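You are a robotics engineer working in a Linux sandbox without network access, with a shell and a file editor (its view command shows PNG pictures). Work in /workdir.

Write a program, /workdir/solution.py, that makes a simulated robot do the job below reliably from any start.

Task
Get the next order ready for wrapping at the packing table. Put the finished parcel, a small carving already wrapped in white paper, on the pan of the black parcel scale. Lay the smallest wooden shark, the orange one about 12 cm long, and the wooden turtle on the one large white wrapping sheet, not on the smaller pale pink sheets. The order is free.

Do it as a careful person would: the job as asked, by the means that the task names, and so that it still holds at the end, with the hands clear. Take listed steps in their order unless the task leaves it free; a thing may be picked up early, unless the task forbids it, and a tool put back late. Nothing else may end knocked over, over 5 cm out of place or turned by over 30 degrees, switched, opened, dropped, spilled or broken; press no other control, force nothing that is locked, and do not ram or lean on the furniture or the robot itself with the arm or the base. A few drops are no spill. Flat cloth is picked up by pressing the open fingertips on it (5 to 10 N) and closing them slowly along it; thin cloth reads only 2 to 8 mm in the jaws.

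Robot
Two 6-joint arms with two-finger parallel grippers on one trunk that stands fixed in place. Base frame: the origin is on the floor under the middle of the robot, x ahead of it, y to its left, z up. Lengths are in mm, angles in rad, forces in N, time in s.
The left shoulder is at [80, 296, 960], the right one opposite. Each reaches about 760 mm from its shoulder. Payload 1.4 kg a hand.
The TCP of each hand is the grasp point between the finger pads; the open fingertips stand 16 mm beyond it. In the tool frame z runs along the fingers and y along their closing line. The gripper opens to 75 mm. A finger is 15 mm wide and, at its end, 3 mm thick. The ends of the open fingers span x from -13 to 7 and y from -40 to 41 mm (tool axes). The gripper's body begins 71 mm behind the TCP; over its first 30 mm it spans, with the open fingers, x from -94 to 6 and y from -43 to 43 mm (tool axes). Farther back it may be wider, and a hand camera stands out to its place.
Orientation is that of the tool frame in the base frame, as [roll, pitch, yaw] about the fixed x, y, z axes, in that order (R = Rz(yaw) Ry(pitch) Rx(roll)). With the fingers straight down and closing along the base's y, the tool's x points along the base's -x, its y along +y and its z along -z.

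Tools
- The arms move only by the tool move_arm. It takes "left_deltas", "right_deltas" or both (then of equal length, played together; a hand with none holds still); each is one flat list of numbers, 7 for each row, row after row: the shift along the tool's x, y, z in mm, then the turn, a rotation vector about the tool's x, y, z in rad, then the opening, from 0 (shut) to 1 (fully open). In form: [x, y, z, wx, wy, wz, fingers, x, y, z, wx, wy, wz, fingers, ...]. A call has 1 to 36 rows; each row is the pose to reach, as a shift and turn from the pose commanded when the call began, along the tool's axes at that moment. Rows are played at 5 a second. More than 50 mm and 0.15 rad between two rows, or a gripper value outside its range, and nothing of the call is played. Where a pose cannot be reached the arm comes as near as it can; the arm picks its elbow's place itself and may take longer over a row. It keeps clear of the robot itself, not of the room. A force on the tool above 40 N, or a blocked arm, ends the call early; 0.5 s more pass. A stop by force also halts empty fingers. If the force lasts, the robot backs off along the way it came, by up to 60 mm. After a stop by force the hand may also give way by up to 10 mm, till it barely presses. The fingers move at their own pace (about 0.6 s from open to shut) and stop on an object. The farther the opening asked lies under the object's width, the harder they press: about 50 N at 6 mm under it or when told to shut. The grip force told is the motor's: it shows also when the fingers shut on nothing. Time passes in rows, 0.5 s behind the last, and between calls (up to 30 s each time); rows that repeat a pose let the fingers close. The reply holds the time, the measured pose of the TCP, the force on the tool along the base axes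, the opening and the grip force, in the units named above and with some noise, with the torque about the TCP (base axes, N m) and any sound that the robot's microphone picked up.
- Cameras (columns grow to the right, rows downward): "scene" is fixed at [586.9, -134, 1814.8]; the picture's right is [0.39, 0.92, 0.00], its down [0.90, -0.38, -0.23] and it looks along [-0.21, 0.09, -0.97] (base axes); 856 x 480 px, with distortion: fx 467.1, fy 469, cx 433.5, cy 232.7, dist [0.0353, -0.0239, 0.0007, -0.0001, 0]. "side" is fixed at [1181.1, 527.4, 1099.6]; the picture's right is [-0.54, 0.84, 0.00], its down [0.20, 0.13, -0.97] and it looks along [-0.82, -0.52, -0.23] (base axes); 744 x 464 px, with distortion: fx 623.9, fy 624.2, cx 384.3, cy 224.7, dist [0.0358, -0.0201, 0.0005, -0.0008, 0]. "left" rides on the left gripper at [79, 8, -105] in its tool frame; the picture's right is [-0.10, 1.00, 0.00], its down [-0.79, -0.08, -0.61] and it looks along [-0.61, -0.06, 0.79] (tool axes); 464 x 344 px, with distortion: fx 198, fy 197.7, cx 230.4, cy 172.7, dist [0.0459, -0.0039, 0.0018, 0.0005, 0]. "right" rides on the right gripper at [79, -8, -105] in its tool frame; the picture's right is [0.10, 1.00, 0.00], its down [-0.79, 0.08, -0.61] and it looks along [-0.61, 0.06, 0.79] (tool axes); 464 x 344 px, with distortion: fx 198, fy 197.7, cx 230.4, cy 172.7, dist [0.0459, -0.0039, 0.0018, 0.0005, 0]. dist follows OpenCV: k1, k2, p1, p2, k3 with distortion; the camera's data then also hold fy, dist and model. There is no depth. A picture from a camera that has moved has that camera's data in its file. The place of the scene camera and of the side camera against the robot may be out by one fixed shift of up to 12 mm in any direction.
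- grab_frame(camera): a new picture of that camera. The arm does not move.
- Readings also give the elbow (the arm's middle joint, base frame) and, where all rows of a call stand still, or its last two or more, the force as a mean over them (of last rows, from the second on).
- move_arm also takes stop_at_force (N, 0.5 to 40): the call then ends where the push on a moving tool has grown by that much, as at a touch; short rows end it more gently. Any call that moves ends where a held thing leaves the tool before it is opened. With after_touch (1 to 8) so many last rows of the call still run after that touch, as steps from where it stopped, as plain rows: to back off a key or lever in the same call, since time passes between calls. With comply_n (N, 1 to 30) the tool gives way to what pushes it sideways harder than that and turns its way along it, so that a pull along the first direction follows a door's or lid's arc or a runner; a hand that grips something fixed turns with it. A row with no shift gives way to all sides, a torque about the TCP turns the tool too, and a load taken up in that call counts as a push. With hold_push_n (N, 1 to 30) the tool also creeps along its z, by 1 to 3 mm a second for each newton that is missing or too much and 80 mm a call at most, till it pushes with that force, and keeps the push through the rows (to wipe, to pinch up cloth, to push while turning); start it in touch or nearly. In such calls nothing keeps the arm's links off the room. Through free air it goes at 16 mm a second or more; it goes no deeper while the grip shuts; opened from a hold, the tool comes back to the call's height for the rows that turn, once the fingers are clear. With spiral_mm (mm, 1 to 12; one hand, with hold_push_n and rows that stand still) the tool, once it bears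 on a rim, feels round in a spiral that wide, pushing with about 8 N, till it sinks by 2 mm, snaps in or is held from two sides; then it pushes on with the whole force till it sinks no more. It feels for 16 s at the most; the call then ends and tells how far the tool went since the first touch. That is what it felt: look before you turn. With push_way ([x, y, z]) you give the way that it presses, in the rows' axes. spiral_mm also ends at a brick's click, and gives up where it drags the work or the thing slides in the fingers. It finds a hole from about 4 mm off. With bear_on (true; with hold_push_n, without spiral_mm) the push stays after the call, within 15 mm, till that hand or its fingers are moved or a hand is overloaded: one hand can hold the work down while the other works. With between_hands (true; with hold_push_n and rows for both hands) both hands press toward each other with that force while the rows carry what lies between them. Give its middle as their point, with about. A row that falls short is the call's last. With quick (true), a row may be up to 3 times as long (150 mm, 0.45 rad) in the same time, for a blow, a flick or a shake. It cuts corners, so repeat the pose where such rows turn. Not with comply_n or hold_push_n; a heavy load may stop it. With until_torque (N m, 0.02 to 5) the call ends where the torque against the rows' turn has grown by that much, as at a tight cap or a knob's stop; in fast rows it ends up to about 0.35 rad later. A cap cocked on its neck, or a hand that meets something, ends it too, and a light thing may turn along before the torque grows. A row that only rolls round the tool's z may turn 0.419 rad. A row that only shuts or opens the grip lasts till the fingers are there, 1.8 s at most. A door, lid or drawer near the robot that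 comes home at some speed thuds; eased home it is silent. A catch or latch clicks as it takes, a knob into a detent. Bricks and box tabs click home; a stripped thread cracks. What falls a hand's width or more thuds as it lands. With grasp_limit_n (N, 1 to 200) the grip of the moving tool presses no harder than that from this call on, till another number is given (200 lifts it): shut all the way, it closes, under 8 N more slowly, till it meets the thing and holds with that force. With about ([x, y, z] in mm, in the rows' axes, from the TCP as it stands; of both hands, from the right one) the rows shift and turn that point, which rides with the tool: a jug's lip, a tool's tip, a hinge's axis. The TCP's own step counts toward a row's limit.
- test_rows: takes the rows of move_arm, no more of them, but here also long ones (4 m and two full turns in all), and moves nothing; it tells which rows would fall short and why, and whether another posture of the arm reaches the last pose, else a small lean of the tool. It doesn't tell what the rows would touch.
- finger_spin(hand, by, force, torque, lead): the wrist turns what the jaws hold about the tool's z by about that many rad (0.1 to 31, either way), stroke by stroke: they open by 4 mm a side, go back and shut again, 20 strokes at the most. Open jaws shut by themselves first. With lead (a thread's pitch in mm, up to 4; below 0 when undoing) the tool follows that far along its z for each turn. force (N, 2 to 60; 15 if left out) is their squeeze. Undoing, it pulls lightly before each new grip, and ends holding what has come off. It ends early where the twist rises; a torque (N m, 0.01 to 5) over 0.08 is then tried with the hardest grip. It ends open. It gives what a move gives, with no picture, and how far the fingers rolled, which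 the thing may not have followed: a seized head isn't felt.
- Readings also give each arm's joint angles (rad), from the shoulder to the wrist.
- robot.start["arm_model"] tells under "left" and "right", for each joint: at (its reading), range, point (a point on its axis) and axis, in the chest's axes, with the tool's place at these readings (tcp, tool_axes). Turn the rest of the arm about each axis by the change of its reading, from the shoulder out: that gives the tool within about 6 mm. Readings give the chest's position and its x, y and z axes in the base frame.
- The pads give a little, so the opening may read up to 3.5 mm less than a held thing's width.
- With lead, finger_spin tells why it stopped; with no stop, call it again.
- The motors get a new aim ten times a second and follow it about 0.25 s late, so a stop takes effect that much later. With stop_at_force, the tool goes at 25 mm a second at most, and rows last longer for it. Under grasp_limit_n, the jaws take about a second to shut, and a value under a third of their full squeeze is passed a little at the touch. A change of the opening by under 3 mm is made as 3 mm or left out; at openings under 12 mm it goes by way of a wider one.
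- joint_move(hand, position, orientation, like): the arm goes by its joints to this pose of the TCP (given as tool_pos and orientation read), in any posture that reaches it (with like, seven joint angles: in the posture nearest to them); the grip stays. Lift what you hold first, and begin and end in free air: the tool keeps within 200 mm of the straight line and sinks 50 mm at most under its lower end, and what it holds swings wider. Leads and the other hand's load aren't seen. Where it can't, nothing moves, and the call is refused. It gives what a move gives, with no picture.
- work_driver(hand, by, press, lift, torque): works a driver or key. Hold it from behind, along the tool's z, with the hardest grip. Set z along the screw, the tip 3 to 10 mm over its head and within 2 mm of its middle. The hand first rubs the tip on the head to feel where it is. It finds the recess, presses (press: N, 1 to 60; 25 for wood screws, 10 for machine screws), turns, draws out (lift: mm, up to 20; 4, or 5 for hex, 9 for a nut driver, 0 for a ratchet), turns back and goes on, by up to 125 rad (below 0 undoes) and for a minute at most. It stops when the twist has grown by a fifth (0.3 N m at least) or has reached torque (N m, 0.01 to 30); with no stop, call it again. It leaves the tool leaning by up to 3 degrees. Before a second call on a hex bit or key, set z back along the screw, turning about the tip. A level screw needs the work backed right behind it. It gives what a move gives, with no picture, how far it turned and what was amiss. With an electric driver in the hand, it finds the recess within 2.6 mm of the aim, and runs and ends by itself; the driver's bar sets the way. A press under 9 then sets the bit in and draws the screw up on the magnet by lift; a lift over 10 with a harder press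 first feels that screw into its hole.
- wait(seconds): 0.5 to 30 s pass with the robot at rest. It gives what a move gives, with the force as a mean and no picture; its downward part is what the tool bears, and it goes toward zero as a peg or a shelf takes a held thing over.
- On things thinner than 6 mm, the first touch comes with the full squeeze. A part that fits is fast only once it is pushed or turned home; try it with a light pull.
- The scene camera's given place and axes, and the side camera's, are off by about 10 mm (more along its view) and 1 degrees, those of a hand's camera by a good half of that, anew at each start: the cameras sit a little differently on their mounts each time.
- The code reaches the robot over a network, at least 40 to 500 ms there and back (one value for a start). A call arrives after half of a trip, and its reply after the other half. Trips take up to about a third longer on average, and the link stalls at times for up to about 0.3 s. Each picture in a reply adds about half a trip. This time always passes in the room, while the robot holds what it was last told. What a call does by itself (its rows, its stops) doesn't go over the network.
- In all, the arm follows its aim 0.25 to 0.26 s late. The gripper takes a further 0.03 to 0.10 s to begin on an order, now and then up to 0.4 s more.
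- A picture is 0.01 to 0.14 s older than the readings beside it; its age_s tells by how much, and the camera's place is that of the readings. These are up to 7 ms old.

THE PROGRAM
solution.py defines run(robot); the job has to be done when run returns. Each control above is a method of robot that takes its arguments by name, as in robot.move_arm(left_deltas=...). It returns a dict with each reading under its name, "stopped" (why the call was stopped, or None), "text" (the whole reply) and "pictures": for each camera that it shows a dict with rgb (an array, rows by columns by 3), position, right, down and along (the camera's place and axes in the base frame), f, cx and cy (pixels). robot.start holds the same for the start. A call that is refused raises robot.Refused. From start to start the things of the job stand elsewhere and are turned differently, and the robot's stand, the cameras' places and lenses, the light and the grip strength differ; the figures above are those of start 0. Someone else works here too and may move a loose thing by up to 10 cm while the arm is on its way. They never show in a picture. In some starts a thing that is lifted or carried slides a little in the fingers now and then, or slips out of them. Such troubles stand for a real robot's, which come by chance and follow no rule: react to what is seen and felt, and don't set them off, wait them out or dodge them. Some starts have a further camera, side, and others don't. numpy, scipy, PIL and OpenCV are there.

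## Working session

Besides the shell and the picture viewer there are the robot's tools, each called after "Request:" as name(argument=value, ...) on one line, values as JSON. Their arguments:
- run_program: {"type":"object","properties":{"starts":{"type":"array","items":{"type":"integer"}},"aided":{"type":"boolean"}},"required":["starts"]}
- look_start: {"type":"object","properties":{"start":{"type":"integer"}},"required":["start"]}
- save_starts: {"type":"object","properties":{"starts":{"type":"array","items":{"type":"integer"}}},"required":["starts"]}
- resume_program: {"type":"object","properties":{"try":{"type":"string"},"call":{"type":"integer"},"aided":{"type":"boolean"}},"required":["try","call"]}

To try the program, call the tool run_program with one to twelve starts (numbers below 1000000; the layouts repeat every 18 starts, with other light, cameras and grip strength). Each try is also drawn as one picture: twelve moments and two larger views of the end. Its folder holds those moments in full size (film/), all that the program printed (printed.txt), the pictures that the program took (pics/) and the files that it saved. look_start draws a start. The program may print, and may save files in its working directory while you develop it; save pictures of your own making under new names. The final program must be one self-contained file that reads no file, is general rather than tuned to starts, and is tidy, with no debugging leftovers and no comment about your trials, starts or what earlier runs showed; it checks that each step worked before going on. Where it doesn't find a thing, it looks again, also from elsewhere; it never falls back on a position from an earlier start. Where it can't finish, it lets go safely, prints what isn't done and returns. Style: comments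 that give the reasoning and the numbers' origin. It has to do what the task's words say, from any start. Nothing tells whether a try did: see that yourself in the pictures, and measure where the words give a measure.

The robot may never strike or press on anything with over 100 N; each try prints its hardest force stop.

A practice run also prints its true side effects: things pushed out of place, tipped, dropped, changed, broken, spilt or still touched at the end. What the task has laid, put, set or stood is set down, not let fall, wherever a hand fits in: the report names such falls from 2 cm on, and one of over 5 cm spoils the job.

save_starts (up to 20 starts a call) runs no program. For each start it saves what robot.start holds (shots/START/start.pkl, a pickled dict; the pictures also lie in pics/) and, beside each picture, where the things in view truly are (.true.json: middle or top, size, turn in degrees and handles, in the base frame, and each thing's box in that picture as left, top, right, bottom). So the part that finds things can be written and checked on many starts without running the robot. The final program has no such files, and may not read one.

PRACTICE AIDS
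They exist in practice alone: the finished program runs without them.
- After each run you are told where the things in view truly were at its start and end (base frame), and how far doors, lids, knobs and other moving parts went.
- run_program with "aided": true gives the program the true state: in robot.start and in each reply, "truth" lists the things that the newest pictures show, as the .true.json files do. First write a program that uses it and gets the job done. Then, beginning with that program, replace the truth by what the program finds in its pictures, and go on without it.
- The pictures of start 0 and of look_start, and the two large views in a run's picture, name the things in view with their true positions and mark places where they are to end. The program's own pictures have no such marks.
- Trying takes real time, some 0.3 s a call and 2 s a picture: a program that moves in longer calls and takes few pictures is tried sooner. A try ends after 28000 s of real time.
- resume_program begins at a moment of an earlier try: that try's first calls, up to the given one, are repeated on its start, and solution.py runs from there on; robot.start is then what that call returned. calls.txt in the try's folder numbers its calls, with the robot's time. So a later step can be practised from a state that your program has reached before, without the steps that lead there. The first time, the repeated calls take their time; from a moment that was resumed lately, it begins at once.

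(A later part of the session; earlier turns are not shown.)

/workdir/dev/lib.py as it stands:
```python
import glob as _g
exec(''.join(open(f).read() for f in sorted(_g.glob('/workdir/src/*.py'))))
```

```bash
cd /workdir; cat src/70_job*; cat src/60_plan*
```

```text
# ---------------------------------------------------------------- the job

SQUEEZE = 22                      # N: ample for some 100 g, and gentle on paper and fins
TRIES = 10                        # for each thing, since it may slip several times in a row
# Places from which the hands' cameras together cover the table within reach.
LOOKOUTS = (("left", 400, 480), ("left", 420, 280), ("left", 400, 90),
            ("right", 400, -90), ("right", 440, -250), ("right", 450, -170))


class Job:
    def __init__(self, robot):
        self.robot = robot
        self.arms = {side: Arm(robot, side) for side in PARKED}
        self.table = None
        self.anchored = False     # whether the scene camera's error has been measured

    def travel(self, arm, goal):
        """Takes an empty hand to a stance in free air."""
        if arm.slack(goal) < -10:
            raise Setback("it is out of reach")
        if np.linalg.norm((goal - arm.stance)[:3]) > 40:
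            arm.move(choose_way(arm, self.table, arm.stance, goal, fingertips(1))[1])
        arm.move(goal)

    def park(self):
        for side, arm in self.arms.items():
            arm.slant = np.eye(3)
            if np.linalg.norm((PARKED[side] - arm.stance)[:3]) > 25:
                self.travel(arm, PARKED[side])

    def survey(self):
        """Draws the table anew, and sends the hands to look for what the scene camera doesn't show."""
        self.park()
        view = View(self.robot.grab_frame(camera="scene")["pictures"]["scene"])
        self.table = table = Table(view, SCENE_DOUBT, self.table)
        for side, x, y in LOOKOUTS:
            missing = [thing for thing in (SCALE, *ORDER) if thing not in table.poses]
            if not missing and table.sheet is not None:
                break
            self.travel(self.arms[side], np.array([x, y, TABLE_Z + 220, 0, 5 * DEG, 0]))
            view = self.arms[side].look()
            view.camera = view.camera.shifted(-table.shift)
            closer = Table(view, HAND_DOUBT, table)
            for thing in missing:
                if thing in closer.poses:
                    table.enter(thing, closer.where(thing))
            if table.sheet is None:
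                table.sheet = closer.sheet
        self.park()

    def check_scale(self):
        """Finds the scale with the hand's camera.  That also tells the scene camera's error."""
        if SCALE not in self.table.poses:
            raise Setback("the scale is not to be seen")
        arm, expected = self.arms["right"], self.table.where(SCALE)
        if not self.anchored:     # the fingers show best against the pale cloth and sheet, away from the carton
            self.travel(arm, np.r_[expected.at + [-25, 140, 215], 30 * DEG, 0, 0])
            arm.look()
        # From here the whole scale is in view, and the gripper's body is above the carton.
        self.travel(arm, np.r_[expected.at + [-25, 20, 215], 0, 0, 0])
        seen = arm.sight(SCALE, expected)
        if seen is None:
            del self.table.poses[SCALE]            # so it is looked for everywhere again
            raise Setback("the hand's camera doesn't show the scale")
        if abs(wrap(seen.yaw - expected.yaw)) < 15 * DEG:      # else the two cameras haven't seen the same
            self.table.shift = self.table.shift + (seen.at - expected.at) * [1, 1, 0]
            self.anchored = True
        self.table.enter(SCALE, seen)

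    def aim(self, thing):
        """Brings the better placed hand over the thing, and returns that arm and its grip."""
        table = self.table
        plans = [(*choose_grip(arm, table, thing), arm) for arm in self.arms.values()]
        _, grip, arm = min(plans, key=lambda plan: plan[0])
        for number in range(4):
            if grip is None:
                raise Setback("no grip can be reached")
            expected, slant = table.where(thing), arm.slant
            for height in (HOVER, HOVER + 70):     # from higher up the hand's shade falls elsewhere
                self.travel(arm, drawn_back(on_thing(grip, expected.at, expected.yaw), height))
                seen = arm.sight(thing, expected)
                if seen:
                    break
            else:
                raise Setback("the hand's camera doesn't show it")
            off, turned = seen.at - expected.at, abs(wrap(seen.yaw - expected.yaw))
            tilted = np.linalg.norm(turn_of(slant.T @ arm.slant))
            if number == 0 and thing is not PARCEL and np.linalg.norm(off[:2]) < 30:
                table.shift = table.shift + off * [1, 1, 0]    # far from the scale, the camera's error differs a bit
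            table.enter(thing, seen)
            # Two looks have to agree, since one may catch a fold for an edge.  The joints'
            # play alone can make them differ by 15 mm and 4 degrees, so the bounds widen.
            room = number + 1
            if number > 0 and np.linalg.norm(off) < 6 * room and tilted < 2 * DEG * room and turned < 6 * DEG:
                return arm, grip
            grip = choose_grip(arm, table, thing)[1]
        raise Setback("it doesn't lie still")

    def take(self, arm, thing, grip):
        """Comes down round the thing, looking again on the way, and shuts the fingers."""
        pose = self.table.where(thing)
        arm.opening = thing.opening
        arm.settle(drawn_back(on_thing(grip, pose.at, pose.yaw), thing.height + 8), (6, 6, 5))
        pose = arm.sight(thing, pose, tracking=True)
        if pose is None:
            raise Setback("it is no longer where it was")
        height_only = (np.inf, np.inf, thing.leeway[2])        # so low, a shift would drag the fingertips
        for _ in range(3):
            goal = on_thing(grip, pose.at, pose.yaw)
            arm.move(raised(goal, 6), pace=10)
            # A hand left far too high is held by friction or rests on the thing; only a look tells which.
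            low = arm.reading.at[2] < goal[2] + 20
            if low:
                arm.trim(goal, height_only)
            seen = arm.sight(thing, pose, tracking=True)
            # Once the fingers are round the parcel they hide much of it; the grip's width will tell.
            if seen is None and not (low and thing is PARCEL):
                raise Setback("it is no longer where it was")
            pose = seen or pose
            if not low and abs(pose.local(arm.reading.at)[1] - grip[1]) > thing.leeway[1]:
                raise Setback("a finger came down on it")
            goal = on_thing(grip, pose.at, pose.yaw)
            arm.trim(goal, height_only)                        # too high, the jaws ride up a round back
            miss = pose.local(arm.reading.at) - grip[:3]
            if (np.abs(miss) < np.add(thing.leeway, (0, 0, 3))).all():
                break
            arm.move(raised(arm.stance, 15), pace=10)
            arm.settle(drawn_back(goal, 15), (4, 4, 5))
        else:
            raise Setback("the fingers don't come round it")
        arm.set_fingers(0, rows=6, grasp_limit_n=SQUEEZE)
        if abs(arm.width - thing.width) > 9:
            raise Setback(f"the grip is {arm.width:.0f} mm wide, not about {thing.width:.0f}")
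        arm.held = thing
        self.table.enter(thing, pose)
        return grip + [miss[0], 0, miss[2], 0, 0, 0]           # the jaws centre it, but only sideways

    def carry(self, arm, thing, grip):
        """Takes the held thing to its place, low over the table and round what stands there."""
        table = self.table
        _, goal = choose_place(arm, table, thing, grip, resting_places(table, thing))
        if goal is None:
            raise Setback("its place cannot be reached")
        start = arm.stance
        balls = np.r_[fingertips(thing.width / 75), np.c_[pose_of(grip).local(thing.footprint), np.zeros(16)]]
        ways = []
        low, but = (CARRY + PAN[2], (thing, SCALE)) if thing is PARCEL else (CARRY, (thing,))
        for height, cost in ((low, 0), (low + HEAP_HEIGHT, 300)):      # over the top only where there is no way round
            above, over = (raised(end, TABLE_Z + height - table.floor_at(end[:3])) for end in (start, goal))
            way_cost, corner = choose_way(arm, table, above, over, balls, but, over_table=True)
            ways.append((cost + way_cost, above, corner, over))
        _, above, corner, over = min(ways, key=lambda way: way[0])
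        arm.settle(above, (20, 20, 6), pace=10)
        for stance in (corner, over):
            arm.move(stance, pace=18, leg=75)
        arm.trim(over, (5, 5, 8))
        return goal[2]

    def let_go(self, arm, expected=TABLE_Z + 25):
        """Sets down what the hand holds, and draws it back clear of the table."""
        if arm.held:
            arm.touch_down(expected)
            arm.held = None
        if arm.opening == 0 and arm.width > 8:
            # A tip that rests on the sheet drags it along, so the fingers open wide only once they are off it.
            arm.set_fingers(min(1.0, (arm.width + 8) / 75))
            arm.lift_off()
            arm.opening = min(1.0, (arm.width + 16) / 75)
        height = TABLE_Z + HOVER + 20 - arm.reading.at[2]
        if height > 10:
            arm.move(raised(arm.stance, height), pace=15, leg=60)       # straight up, or the tips drag the sheet
        if arm.opening < 1:
            arm.set_fingers(1.0, rows=1)

    def put_in_place(self, thing):
        if thing is PARCEL or not self.anchored and SCALE in self.table.poses:
            self.check_scale()
        if thing not in self.table.poses:
            raise Setback("it is not to be seen")
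        if thing is not PARCEL and self.table.sheet is None:
            raise Setback("the white sheet is not to be seen")
        arm, grip = self.aim(thing)
        grip = self.take(arm, thing, grip)
        self.let_go(arm, self.carry(arm, thing, grip))

    def recover(self):
        """Empties both hands and lifts them, whatever has gone wrong."""
        for arm in self.arms.values():
            for _ in range(3):
                try:
                    self.let_go(arm)
                    break
                except Setback as setback:
                    print(f"{arm.side} hand: {setback}")


def run(robot):
    job = Job(robot)
    tries = dict.fromkeys(ORDER, 0)
    waiting, fallen = list(ORDER), set()
    for _ in range(TRIES * len(ORDER) + 1):
        thing = None
        try:
            job.survey()
            waiting = [thing for thing in ORDER if not job.table.in_place(thing)]
            # What has fallen is laid down anew, even if it fell into its place.
            to_do = [thing for thing in ORDER if (thing in waiting or thing in fallen) and tries[thing] < TRIES]
            if not to_do:
                break
            thing = min(to_do, key=tries.get)
            tries[thing] += 1
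            fallen.discard(thing)
            job.put_in_place(thing)
        except Setback as setback:
            print(f"{thing.name if thing else 'looking round'}: {setback}")
            if isinstance(setback, Slip):
                fallen.add(thing)
            job.recover()
    if waiting:
        print("Not done:", ", ".join(f"the {thing.name} is not in its place" for thing in waiting))
    else:
        print("Done: the parcel is on the scale, the shark and the turtle are on the white sheet.")


# ---------------------------------------------------------------- planning
#
# Each choice is the cheapest of many candidates.  A cost of 1 is a small
# drawback; what cannot be done costs IMPOSSIBLE.

IMPOSSIBLE = 1e4
HOVER = 95.0                      # over the grip: high enough to clear the heap and see 10 cm all round
CARRY = 29.0                      # low, so that a slip does no harm, yet clear if it slides 2 cm in the fingers


def short_of(values, wanted, least):
    """The cost of having less room than wanted: 9 at the least that will do."""
    return (3 * np.maximum(wanted - values, 0) / (wanted - least)) ** 2 + IMPOSSIBLE * (values < least)


def fingertips(opening):
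    """The ends of the fingers as balls in the tool's frame."""
    half = 37.5 * opening + 2
    corners = (-5, half, 14), (5, half, 14), (-20, half + 6, -11), (4, half + 6, -11)
    return np.array([[x, side * y, z, 3] for x, y, z in corners for side in (1, -1)], float)


def hardship(arm, table, stances, balls, but):
    """The cost of stances near the arm's limits, or that bring the hand or these balls near something."""
    cost = short_of(arm.slack(stances), 50, 6)
    if table is not None:
        balls = np.r_[HAND, balls]
        points = carried(stances, balls[:, :3])
        cost += short_of(table.gaps(points, balls[:, 3], but), 30, -6)
        cost += short_of((points[..., 2] - balls[:, 3])[..., :len(HAND)].min(axis=-1) - table.level, 35, 10)
    return cost


def grip_stances(thing, along, twist, lean, roll):
    """Stances in the thing's frame: the fingers' axis through its waist, the lower tip just off the table."""
    tips = np.maximum(thing.tip_height, 2 + 37.5 * thing.opening * np.abs(np.sin(roll)))
    z = tips + 16 * np.cos(lean) + 6.5 * np.abs(np.sin(lean))
    stances = np.stack(np.broadcast_arrays(along, 0, 12, twist, lean, roll), axis=-1).astype(float)
    return drawn_back(stances, (z - 12)[..., None])


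def on_thing(grips, at, yaw):
    """Stances given in the frame of a thing that lies there, in the base frame."""
    x, y, cos, sin = grips[..., 0], grips[..., 1], np.cos(yaw), np.sin(yaw)
    return np.stack(np.broadcast_arrays(
        at[..., 0] + x * cos - y * sin, at[..., 1] + x * sin + y * cos, at[..., 2] + grips[..., 2],
        yaw + grips[..., 3], grips[..., 4], grips[..., 5]), axis=-1)


def resting_places(table, thing):
    """Places and yaws where the thing would be as the task wants it, with a cost for each."""
    yaws = np.arange(0, 360, 15) * DEG
    if thing is PARCEL:
        scale = table.where(SCALE)
        # Square to the pan it leaves the most room all round.
        return np.tile(scale.place(PAN), (len(yaws), 1)), scale.yaw + yaws, np.sin(2 * yaws) ** 2
    spots = level_grid(XS, YS, TABLE_Z)[::5, ::5][table.sheet[::5, ::5] > thing.radius] + table.shift
    at, yaws = np.repeat(spots, len(yaws), axis=0), np.tile(yaws, len(spots))
    corners = on_thing(np.c_[thing.footprint, 0 * thing.footprint], at[:, None], yaws[:, None])[..., :3]
    cost = short_of(table.read(table.sheet, corners).min(axis=1), 60, 12)
    cost += short_of(table.gaps(corners, 0, [thing]), 50, 10)
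    for other in (SHARK, TURTLE):
        if other is not thing and other in table.poses and not table.in_place(other):
            away = np.linalg.norm(at - table.where(other).at, axis=1)
            cost += (away.max(initial=0) - away) / 60                   # leave the near side to the one still to come
    keep = cost < IMPOSSIBLE
    return at[keep], yaws[keep], cost[keep]


def choose_place(arm, table, thing, grip, places):
    """The cost and the stance of the best set-down from this grip."""
    at, yaws, cost = places
    # A thing gripped with some roll settles square between the jaws or rocks level on release.
    stances = arm.unwound(on_thing(grip * [1, 1, 1, 1, 1, 0], at, yaws))
    near = arm.slack(stances) > 0
    if not near.any():
        return IMPOSSIBLE, None
    stances, tips = stances[near], fingertips(thing.opening)
    # The scale is what the parcel is set on, not something to keep off.
    but = (thing, SCALE) if thing is PARCEL else (thing,)
    cost = cost[near] + hardship(arm, table, stances, tips, but)
    cost += hardship(arm, table, raised(stances, CARRY), tips, but) / 3
    return cost.min(), stances[cost.argmin()]


def choose_grip(arm, table, thing):
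    """The cost of the best way to take the thing and set it down, and the grip in the thing's frame."""
    pose = table.where(thing)
    along, flip, twist, lean, roll = np.array(list(product(
        thing.grip_at, (0, 180), (0, -7, 7, -14, 14), range(-15, 46, 5), (0, -5, 5, -10, 10, -16, 16, -24, 24)))).T
    grips = grip_stances(thing, along, (flip + twist) * DEG, lean * DEG, roll * DEG)
    stances = arm.unwound(on_thing(grips, pose.at, pose.yaw))
    tips = fingertips(thing.opening)
    cost = ((along - thing.grip_at[0]) / 12) ** 2 + (twist / 5) ** 2 + (lean / 22) ** 2 + (roll / 4) ** 2
    cost += np.abs(stances[:, 3] - arm.stance[3]) / 2          # no needless turn
    under = SCALE if table.floor_at(pose.at) > TABLE_Z else None
    cost += hardship(arm, table, stances, tips, (thing, under))
    for lifted in (raised(stances, CARRY), drawn_back(stances, HOVER)):
        cost += hardship(arm, table, lifted, tips, (thing, under)) / 3
    places = resting_places(table, thing)
    best_cost, best, tried = IMPOSSIBLE / 3, None, set()
    for number in np.argsort(cost):
        if cost[number] >= best_cost:
            break
        if lean[number] not in tried:                          # where it can be set down depends on the lean
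            tried.add(lean[number])
            total = cost[number] + choose_place(arm, table, thing, grips[number], places)[0]
            if total < best_cost:
                best_cost, best = total, grips[number]
    return best_cost, best


def choose_way(arm, table, start, goal, balls, but=(), over_table=False):
    """The cost and the corner of the best way of two straight legs."""
    start, goal = arm.unwound(start), arm.unwound(goal)
    steps = np.arange(-200, 201, 25)
    rises = [0] if over_table else [0, abs(goal[2] - start[2]) / 2]      # an empty hand may keep to the higher level
    dx, dy, turned, high = np.array(list(product(steps, steps, (0.5, 0, 1), rises))).T
    corners = np.c_[(start + goal)[:3] / 2 + np.c_[dx, dy, high], start[3:] + turned[:, None] * (goal - start)[3:]]
    ways = np.concatenate([np.linspace(start, corners, 10)[1:], np.linspace(corners, goal, 10)[1:-1]])
    length = np.linalg.norm((corners - start)[:, :3], axis=1) + np.linalg.norm((goal - corners)[:, :3], axis=1)
    cost = hardship(arm, table, ways, balls, but)
    if over_table:                # what slips must not land on the floor
        cost += short_of(table.read(table.top, ways), 70, -15)
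    cost = (1 + cost.mean(axis=0)) * (length + 50) / 100 + np.abs(turned - 0.5) / 5 + np.hypot(dx, dy) / 1000
    return cost.min(), corners[cost.argmin()]
```

```bash
cd /workdir; cat src/15_things*; cat src/40_table*; cat dev/util.py; cat dev/emu.py
```

```text
# ---------------------------------------------------------------- the things

@dataclass(eq=False)
class Shape:
    """What the cameras look for: x along its length, z up from what it lies on.

    Each part is the hull of some ellipsoids, given as x, y, z and three radii.
    The sizes are taken from pictures of the things.
    """
    parts: list
    cues: dict                    # measures of View in which it stands out, and the least step of a clear edge
    panels: list = ()             # paler faces within the outline, whose rims show as well
    faint: bool = False           # whether it may lie on its own colour, so that any sharp edge has to do

    def __post_init__(self):
        self.balls = balls = np.concatenate(self.parts)
        self.radius = (np.hypot(balls[:, 0], balls[:, 1]) + balls[:, 3:5].min(axis=1)).max()
        self.height = (balls[:, 2] + balls[:, 5]).max()


@dataclass(eq=False)
class Thing:
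    """A thing on the table, and how to take it."""
    name: str
    shapes: list                  # one for each way in which it can lie
    least_share: tuple            # of its outline that must lie on edges: for the scene camera, for a hand's
    width: float = 0.0            # across it, where it is gripped
    opening: float = 1.0          # of the fingers as they come down round it
    grip_at: tuple = (0.0,)       # places along it that the fingers can take, the best first
    tip_height: float = 3.5       # of the fingertips over what it lies on; a carving is widest 10 mm up
    leeway: tuple = (6, 6, 2)     # how far the grip may be out along it, across it and in height

    def __post_init__(self):
        self.radius = max(shape.radius for shape in self.shapes)
        self.height = max(shape.height for shape in self.shapes)
        # Its footprint: the point that stands out farthest in each of 16 directions.
        balls = np.concatenate([shape.balls for shape in self.shapes])
        angles = np.linspace(0, 2 * np.pi, 16, endpoint=False)
        ways = np.c_[np.cos(angles), np.sin(angles), 0 * angles]
        points = (balls[:, None, :3] * [1, 1, 0] + balls[:, None, 3:] * ways).reshape(-1, 3)
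        self.footprint = points[(points @ ways.T).argmax(axis=0)]


def limb(*balls):
    """The parts between each of these ellipsoids and the next."""
    return [np.array(pair) for pair in zip(balls, balls[1:])]


def both_sides(parts):
    return [np.multiply(part, [1, side, 1, 1, 1, 1]) for part in parts for side in (1, -1)]


def box(xs, width, zs, corner, slope=0.0):
    """A box with rounded upright edges, from and to these x and z, rising along x by the slope."""
    half = width / 2 - corner
    return [np.array([[x, y, z + slope * x, corner, corner, 0.5] for x, y, z in
                      product((xs[0] + corner, xs[1] - corner), (-half, half), (zs[0] + 0.5, zs[1] - 0.5))])]


def on_its_side(parts, middle):
    """The same parts rolled a quarter turn to the right, about a lengthwise axis at this height."""
    return [part[:, [0, 2, 1, 3, 5, 4]] * [1, -1, 1, 1, 1, 1] + [0, middle, middle, 0, 0, 0] for part in parts]


WOOD = {"wood": 0.15}
SHARK_PARTS = [                   # body, back fin, side fin, tail
    *limb([39.6, -2.2, 12.1, 9.7, 6.5, 5.7], [23.4, -0.9, 11.1, 16.6, 11.1, 8.7],
          [-6.6, 0.1, 10.4, 18, 9.7, 8.9], [-42.2, -1.3, 12, 8.8, 3.8, 3.5]),
    *limb([16.7, -5.9, 23.6, 3.5, 3.3, 0.8], [15.4, -8.3, 37.3, 0.8, 1.1, 0.8]),
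    *limb([26.7, 8.7, 10.5, 9.3, 3.5, 2.4], [15.3, 27.5, 2.3, 0.7, 2.3, 1.9]),
    *limb([-54.4, -1.5, 24.9, 0.7, 1.7, 0.8], [-46.8, -0.1, 13.8, 3.2, 3.1, 6], [-53.4, 1.5, 1.2, 0.8, 0.9, 0.8])]
TURTLE_PARTS = [                  # shell, head, front flippers, hind flippers
    np.array([[0, 0, 9.8, 29.4, 22.4, 10.9]]),
    *limb([25.4, 0, 7.7, 4.4, 5, 3.4], [38.6, 0, 11.2, 5.7, 5.8, 4.6]),
    *both_sides(limb([20.1, 17.8, 5.7, 5.4, 5.9, 3.2], [21.7, 31.8, 3.4, 5, 3.4, 3.3], [11.1, 42, 0, 1.4, 0.8, 0.7])),
    *both_sides(limb([-22.3, 14.4, 5.6, 6.8, 5.7, 2.3], [-31.4, 21, 2.7, 6.4, 1.1, 1.9]))]
PARCEL_PARTS = [np.r_[box((-59, 59), 48, (0, 28), 3)[0], [[0, 0, 31.5, 10, 10, 0.5]]]]      # the fold makes a hump

# The shark is taken behind its fins; the turtle across its shell, between the flippers.
SHARK = Thing("shark", [Shape(SHARK_PARTS, WOOD), Shape(on_its_side(SHARK_PARTS, 11), WOOD)], (0.77, 0.7),
              width=22, opening=0.7, grip_at=(-2,))
TURTLE = Thing("turtle", [Shape(TURTLE_PARTS, WOOD)], (0.72, 0.7), width=46, opening=0.92, grip_at=(-2,))
PARCEL = Thing("parcel", [Shape(PARCEL_PARTS, {"paper": 0.03}, panels=box((-58, 58), 47, (26, 27), 3), faint=True)],
               (0.66, 0.7), width=50, grip_at=(0, -10, 10, -20, 20, -30, 30), tip_height=8, leeway=(12, 7, 4))
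SCALE = Thing("scale", [Shape(box((-110, 110), 170, (0, 16.5), 17, slope=0.03), {"black": 0.15},
                              panels=box((-98, -73), 61, (15.5, 16.5), 1, slope=0.03))], (0.47, 0.6))
PAN = np.array([17.0, 0.0, 17.0])            # the pan's middle on the scale, whose display is at -x
# Faces whose colour is checked: x, y, z of the middle, half the length and half the width.
PARCEL_TOP, SCALE_TOP, DISPLAY = (0, 0, 30, 50, 18), (0, 0, 18, 100, 75), (-85, 0, 18, 9, 26)
# The corners of the white sheet round its middle; it is cut askew.
SHEET = np.array([[-117, -227], [-163, 147], [-152, 201], [153, 224], [169, 170], [121, -208]])
ORDER = (PARCEL, SHARK, TURTLE)

# One finger in the tool's frame, fully open, as the hand's camera sees it.
FINGER = [np.array([[*corner, 0.3, 0.3, 0.3] for corner in part]) for part in (
    [(6.5, 38, 16), (6.5, 40.1, 16), (-5.2, 38, 15.4), (6.5, 45, -11), (-56, 38, -55)],
    [(6.5, 45, -11), (6.5, 58.6, -42.5), (-56, 38, -55)],
    [(6.5, 58.6, -42.5), (6.5, 62.1, -55), (-56, 38, -55)])]
FINGERS = Shape(both_sides(FINGER), {"dark": 0.3})


# ---------------------------------------------------------------- the table

CELL = 3.0                                                  # about a pixel of the scene camera
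XS, YS = np.arange(190, 1000, CELL), np.arange(-600, 750, CELL)      # a little more than the arms reach
MIDDLE, EXTENT = np.array([570.0, 90.0, TABLE_Z]), np.array([330, 590])      # of where things are looked for
HEAP_HEIGHT = 65.0                # of the big carvings that are not in the order
CARTON_HEIGHT = 275.0             # the big carton stands along the cloth's right edge,
CARTON_GAP = 38.0                 # this far from it


def largest_patch(mask, least_width):
    """The largest piece of the mask, without what is narrower than so many mm."""
    disc = cv2.getStructuringElement(cv2.MORPH_ELLIPSE, (int(least_width / CELL) | 1,) * 2)
    labels, _ = ndimage.label(cv2.morphologyEx(mask.astype(np.uint8), cv2.MORPH_OPEN, disc))
    return labels == 1 + np.bincount(labels.ravel(), minlength=2)[1:].argmax()


def hull_of(cells):
    """The mask of the convex hull of these cells (row, column)."""
    mask = np.zeros((len(XS), len(YS)), np.uint8)
    if len(cells):
        cv2.fillConvexPoly(mask, cv2.convexHull(np.rint(cells[:, ::-1]).astype(np.int32)), 1)
    return mask > 0


def depth_in(mask):
    """For each cell, how far inside the mask it lies (mm); below 0 outside."""
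    if not mask.any():
        return np.full(mask.shape, -1000.0)
    return CELL * (ndimage.distance_transform_edt(mask) - ndimage.distance_transform_edt(~mask))


def white_sheet(cloth, whiteness):
    """The depth inside the white sheet, or None.  The pink sheets are redder and smaller.

    In strong light some of the cloth is as white, so only what lies within
    the best fit of the sheet's outline counts.
    """
    core = ndimage.binary_erosion(cloth, iterations=4)
    if not core.any():
        return None
    # Carried on beyond the cloth, so that the cloth's own border makes no edge.
    _, nearest = ndimage.distance_transform_edt(~core, return_indices=True)
    whiteness = cv2.GaussianBlur(whiteness, (0, 0), 1.5)[tuple(nearest)]
    low, high = np.percentile(whiteness[cloth], [45, 92])      # the sheet is a sixth to a half of the cloth in view
    white = np.tanh((2 * whiteness - low - high) / (high - low + 1e-3)).astype(np.float32)
    steps = cloth * (white - cv2.blur(white, (15, 15)) + 0.02 * white)      # above 0 just inside a white rim
    fits, half = [], int(300 / CELL)
    for yaw in np.arange(0, 360, 3) * DEG:
        corners = SHEET @ turn(yaw * UP)[:2, :2].T / CELL
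        inside = hull_of(corners + half)[:2 * half + 1, :2 * half + 1].astype(np.float32)
        scores = cv2.filter2D(steps, -1, inside, borderType=cv2.BORDER_CONSTANT)
        fits.append((scores.max(), corners + np.unravel_index(scores.argmax(), scores.shape)))
    within = hull_of(max(fits, key=lambda fit: fit[0])[1])
    sheet = hull_of(np.argwhere(largest_patch(within & ndimage.binary_fill_holes(cloth & (white > 0)), 70)))
    return depth_in(sheet) if sheet.sum() * CELL ** 2 > 250 ** 2 else None      # half of it


class Table:
    """A plan of the table from one picture: the cloth, the sheet, the things and what is in the way.

    The plan is drawn where the camera puts things; `shift` leads from there to
    where the hands find them.
    """

    def __init__(self, view, doubt, earlier=None):
        self.shift = np.zeros(3)
        # A hand's camera is turned forward, and shows things large enough only within 25 cm of that.
        self.area = (view.on_level(np.array([[0, -0.35]]), TABLE_Z)[0], 250) if view.close else (MIDDLE, EXTENT)
        self.level = TABLE_Z          # the table's height by the readings of the hand that has last looked
        pixels = view.project(level_grid(XS, YS, TABLE_Z))
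        seen = sample(view.clear, pixels) > 0.99
        light, red = sample(view.light, pixels), cv2.GaussianBlur(sample(view.red, pixels), (0, 0), 1.5)
        # The floor, the cartons and the scale are all darker than the cloth by over a quarter.
        pale = seen & (light > np.percentile(light[seen], 80) - 0.3)
        cloth_red = np.median(red[pale])
        cloth = largest_patch(pale & (red < cloth_red + 0.1), 20)
        self.top = depth_in(hull_of(np.argwhere(cloth)))
        self.sheet = white_sheet(cloth, 0.2 * light + sample(view.paper, pixels))
        # A parcel can hide too much of the scale's outline; then the last look at the scale holds.
        self.poses = {SCALE: earlier.poses[SCALE]} if earlier and SCALE in earlier.poses else {}
        self.find_scale(view, doubt)
        self.find_order(view, doubt)
        # Seen aslant, the top of the heap lies beside its foot, so both heights are drawn.
        high_red = sample(view.red, view.project(level_grid(XS, YS, TABLE_Z + HEAP_HEIGHT / 2)))
        heap = (np.maximum(red, high_red) > cloth_red + 0.2) & (self.top > 45)
        self.obstacles = {thing: self.obstacle(thing, pose) for thing, pose in self.poses.items()}
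        for depth, _ in self.obstacles.values():
            heap &= depth < -25
        self.obstacles["heap"] = depth_in(ndimage.binary_opening(heap)), TABLE_Z + HEAP_HEIGHT
        self.obstacles["carton"] = depth_in(self.carton(cloth)), TABLE_Z + CARTON_HEIGHT
        if earlier:
            self.shift = earlier.shift

    def carton(self, cloth):
        """The mask of where the big carton stands.  It is as brown as the floor, so the cloth's edge has to tell."""
        rows = cloth.any(axis=1)
        if not rows.any():
            return cloth
        right_edge = np.percentile(YS[cloth[rows].argmax(axis=1)], 20)
        if SCALE in self.poses:   # a shadow can cut off the cloth's edge, which lies 2 cm beyond the scale
            right_edge = min(right_edge, self.poses[SCALE].place(SCALE.footprint)[:, 1].min() - 15)
        near_edge = np.percentile(XS[cloth[:, cloth.any(axis=0)].argmax(axis=0)], 30)
        return (XS[:, None] > near_edge + 30) & (YS < right_edge - CARTON_GAP)

    def find_scale(self, view, doubt):
        """The scale stands at a corner of the cloth and hides that corner, so it counts as part of the table."""
        known = self.poses.get(SCALE)
        fits = find(SCALE, view, known.at, 110, doubt, known.yaw) if known else find(SCALE, view, *self.area, doubt)
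        # Glare or a dark background can hide half of its outline, so how black it is inside counts as much.
        fits = [Fit(fit.share + np.mean(view.on_face(view.light, fit.pose, SCALE_TOP) < -0.7), fit.pose)
                for fit in fits if self.inside(fit.pose.at) > -65]
        if fits:
            scale = max(fits).pose
            self.poses[SCALE] = Pose.lying(*scale.at[:2], scale.yaw)
        if SCALE in self.poses:
            corners = self.cells(self.poses[SCALE].place(SCALE.footprint))
            self.top = depth_in(hull_of(np.r_[np.argwhere(self.top > 0), corners]))

    def find_order(self, view, doubt):
        """Looks on the table alone: beyond it lie other carvings, dark boxes and the white arms."""
        if self.top.max() <= 0:
            return
        room = view.hull(level_grid(XS, YS, TABLE_Z)[self.top > -60])
        view.clear *= cv2.fillConvexPoly(np.zeros_like(view.clear), room, 1)
        for thing in ORDER:
            fits = [fit for fit in find(thing, view, *self.area, doubt) if self.bears(fit.pose, TABLE_Z)]
            if SCALE in self.poses:
                pan = self.poses[SCALE].place(PAN)
                fits += [fit for fit in find(thing, view, pan, 130, doubt) if self.bears(fit.pose, pan[2])]
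            if thing is PARCEL:
                fits = [Fit(fit.share - self.dullness(view, fit.pose), fit.pose) for fit in fits]
            if fits and max(fits).share > thing.least_share[view.close]:
                pose = max(fits).pose
                self.poses[thing] = Pose.lying(*pose.at[:2], pose.yaw, self.floor_at(pose.at))

    def dullness(self, view, pose):
        """How much it speaks against a parcel there that its top is no brighter than the cloth round it.

        The outline alone also suits the streaked strip along the table's edge.
        Farther in it may lie on the sheet, and a hand that looks casts its shade on it.
        """
        if view.close:
            return 0.0
        top, around = view.on_face(view.light, pose, PARCEL_TOP), view.on_face(view.light, pose, (0, 0, 0, 110, 110))
        darker = max(np.percentile(around, 75), -0.35) - np.median(top)      # on the scale there is little cloth near
        return 1.0 if darker > 0.4 else 0.25 * (darker > -0.05 and self.inside(pose.at) < 95)

    def bears(self, pose, level):
        """Whether a thing could lie there at that height.  At the scale's rim either height will do."""
        around = pose.at + 15 * np.array([[1, 1, 0], [1, -1, 0], [-1, 1, 0], [-1, -1, 0]])
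        return self.inside(pose.at) > -15 and level in map(self.floor_at, around)

    def inside(self, point):
        """How far inside the table's edge a point lies."""
        return self.read(self.top, point[None])[0]

    def cells(self, points):
        """The rows and columns of the plan under these points."""
        return (points[..., :2] - self.shift[:2] - [XS[0], YS[0]]) / CELL

    def read(self, plan, points):
        """A map's values under these points."""
        cells = self.cells(points)
        return ndimage.map_coordinates(plan, [cells[..., 0], cells[..., 1]], order=1, mode="nearest")

    def obstacle(self, thing, pose):
        """The depth inside a thing's footprint, and the height of its top."""
        return depth_in(hull_of(self.cells(pose.place(thing.footprint)))), pose.at[2] + thing.height

    def where(self, thing):
        """Where the hands will find a thing."""
        return self.poses[thing].shifted(self.shift)

    def enter(self, thing, pose):
        """Notes where a hand has seen a thing."""
        self.poses[thing] = pose.shifted(-self.shift)
        self.obstacles[thing] = self.obstacle(thing, pose)
        if thing is not SCALE:
            self.level = TABLE_Z + pose.at[2] - self.floor_at(pose.at)

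    def floor_at(self, point):
        """The height on which a thing lies there."""
        if SCALE in self.poses and (np.abs(self.where(SCALE).local(point)) < SCALE.footprint.max(axis=0))[:2].all():
            return TABLE_Z + PAN[2]
        return TABLE_Z

    def gaps(self, points, radii, but):
        """The least gap between each set of balls and all that stands on the table, but for some things."""
        gaps = [np.maximum(-self.read(depth, points), points[..., 2] - top) - radii
                for key, (depth, top) in self.obstacles.items() if key not in but]
        return np.min(gaps, axis=(0, -1))

    def in_place(self, thing):
        """Whether a thing is seen to lie where the task wants it."""
        if thing not in self.poses:
            return False
        pose = self.where(thing)
        if thing is PARCEL:       # the pan is 140 mm square, so its middle is then well on it
            return SCALE in self.poses and np.linalg.norm(self.where(SCALE).local(pose.at)[:2] - PAN[:2]) < 30
        return self.sheet is not None and self.read(self.sheet, pose.place(thing.footprint)).min() > 0
import pickle, json, glob, numpy as np, cv2
from scipy.spatial.transform import Rotation as Rot
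np.set_printoptions(precision=2, suppress=True, linewidth=170)
def rv(v): return Rot.from_rotvec(v).as_matrix()
def Kof(p): return np.array([[p['f'],0,p['cx']],[0,p.get('fy',p['f']),p['cy']],[0,0,1]])
def pose(p): return np.stack([p['right'],p['down'],p['along']],1),np.array(p['position'],float)
def proj(p,X,R=None,c=None):
    if R is None:R,c=pose(p)
    Xc=(np.asarray(X,float)-c)@R
    x=Xc[...,0]/Xc[...,2];y=Xc[...,1]/Xc[...,2];r2=x*x+y*y
    k1,k2,p1,p2,k3=p['dist'];g=1+r2*(k1+r2*(k2+r2*k3))
    u=np.stack([p['f']*(x*g+2*p1*x*y+p2*(r2+2*x*x))+p['cx'],p['fy']*(y*g+p1*(r2+2*y*y)+2*p2*x*y)+p['cy']],-1)
    u[(Xc[...,2]<1)|(r2>2.6)]=-1e4
    return u
def rays(p,uv):
    n=cv2.undistortPointsIter(np.asarray(uv,float).reshape(-1,1,2),Kof(p),np.array(p['dist'],float),None,None,(3,30,1e-6)).reshape(-1,2)
    d=np.c_[n,np.ones(len(n))];return d/np.linalg.norm(d,axis=1)[:,None]
def ortho(p,x0,x1,y0,y1,z,s=1.,R=None,c=None):
    X,Y=np.meshgrid(np.arange(x0,x1,1/s),np.arange(y0,y1,1/s),indexing='ij')
    u=proj(p,np.stack([X,Y,np.full_like(X,z)],-1),R,c).astype(np.float32)
    return cv2.remap(p['rgb'],u[...,0],u[...,1],cv2.INTER_CUBIC)
def shot(s):
    d=pickle.load(open(f'/workdir/shots/{s}/start.pkl','rb'));T={}
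    for f in glob.glob(f'/workdir/shots/{s}/pics/*.true.json'):
        for t in json.load(open(f))['things']: T[t['name']]=t
    return d,T
def grid(ims,cols,out,rgb=True):
    H=max(i.shape[0] for i in ims); W=max(i.shape[1] for i in ims)
    rows=(len(ims)+cols-1)//cols
    M=np.zeros((rows*H,cols*W,3),np.uint8)
    for k,i in enumerate(ims):
        if i.ndim==2:i=np.dstack([i]*3)
        M[k//cols*H:k//cols*H+i.shape[0],k%cols*W:k%cols*W+i.shape[1]]=i
    cv2.imwrite(out,M[:,:,::-1] if rgb else M)
def rect(t):
    a=np.radians(t['yaw']);R=np.array([[np.cos(a),-np.sin(a)],[np.sin(a),np.cos(a)]])
    return (np.array([[1,1],[1,-1],[-1,-1],[-1,1]])*np.array(t['size'][:2])/2)@R.T+t.get('centre',t.get('top'))[:2]
def load(run):
    L=pickle.load(open(f'/workdir/runs/{run}/log.pkl','rb'));last=None
    for n,k,r in L:
        if 'left_tool_pos' in r: last={a:b for a,b in r.items() if a.startswith(('left_','right_'))}
        else: r.update(last)
    return L
def overlay(L,th,p,v,rgb,size=300,pad=30,label=''):
    loc,nr=L['outline'](th,p,v,2.0);px=v.project(p.place(loc));q=px.clip([0,0],rgb.shape[1::-1]);c=(q.max(0)+q.min(0))/2;k=size/(np.ptp(q,axis=0).max()+pad)
    im=cv2.warpAffine(rgb,np.array([[k,0,size/2-k*c[0]],[0,k,size/2-k*c[1]]]),(size,size),flags=cv2.INTER_CUBIC)
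    for q in (px-c)*k+size/2: cv2.circle(im,(int(round(q[0])),int(round(q[1]))),1,(0,255,255),-1)
    cv2.putText(im,label,(3,14),0,.45,(0,255,0),1)
    return im
import sys,os; sys.path.insert(0,'/workdir/dev')
from util import *
L={}; exec(open('/workdir/dev/lib.py').read(),L); globals().update({k:v for k,v in L.items() if not k.startswith('__')})
Lg=load('022_start215')
r=[r for n,k,r in Lg if n=='grab_frame' and k['camera']=='right'][0]
rd=Pose(np.array(r['right_tool_pos']),Rot.from_euler('xyz',r['right_orientation']).as_matrix())
EYE=rd.inverse()@View(r['pictures']['right']).camera
class R:
    start=Lg[0][2]
    def grab_frame(s,camera): return {'pictures':{camera:s.p}}
rob=R(); arm=Arm(rob,'right')
def at(n):
    p=json.load(open(f'/workdir/runs/020_start215/pics/{n}_right.json')); p['rgb']=cv2.imread(f'/workdir/runs/020_start215/pics/{n}_right.png')[:,:,::-1].copy()
    rob.p=p; arm.reading=View(p).camera@EYE.inverse(); return p
f0=L['find']
def f(*a,**k):
    r=f0(*a,**k)
    for x in sorted(r,reverse=True)[:3]: print('      fit',round(x.share,2),x.pose.at,round(np.degrees(x.pose.yaw),1),np.degrees(np.cross([0,0,1],x.pose.axes[:,2]))[:2])
    return r
L['find']=f
def show(n,seen): print(n,'stance',np.r_[arm.stance[:3],np.degrees(arm.stance[3:])],'seen',seen and seen.at,'slant',np.degrees(turn_of(arm.slant)),'eye',arm.eye and arm.eye.at,round(arm.eye_share,2))
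at('010');arm.look();show('010',None)
at('014');show('014',arm.sight(SCALE,Pose.lying(432,-311,0)))
e=Pose.lying(655,-258,np.radians(5))
for n in('017','020'): at(n);e=arm.sight(PARCEL,e);show(n,e)
at('022');show('022',arm.sight(PARCEL,e,True))
arm.slant=np.eye(3)
at('140');show('140',arm.sight(SCALE,Pose.lying(427,-299,0)))
e=Pose.lying(712,-268,np.radians(4))
for n in('143','145'): at(n);e=arm.sight(PARCEL,e);show(n,e)
for n in('151','153'): at(n);s=arm.sight(PARCEL,e,True);show(n,s);e=s or e
```

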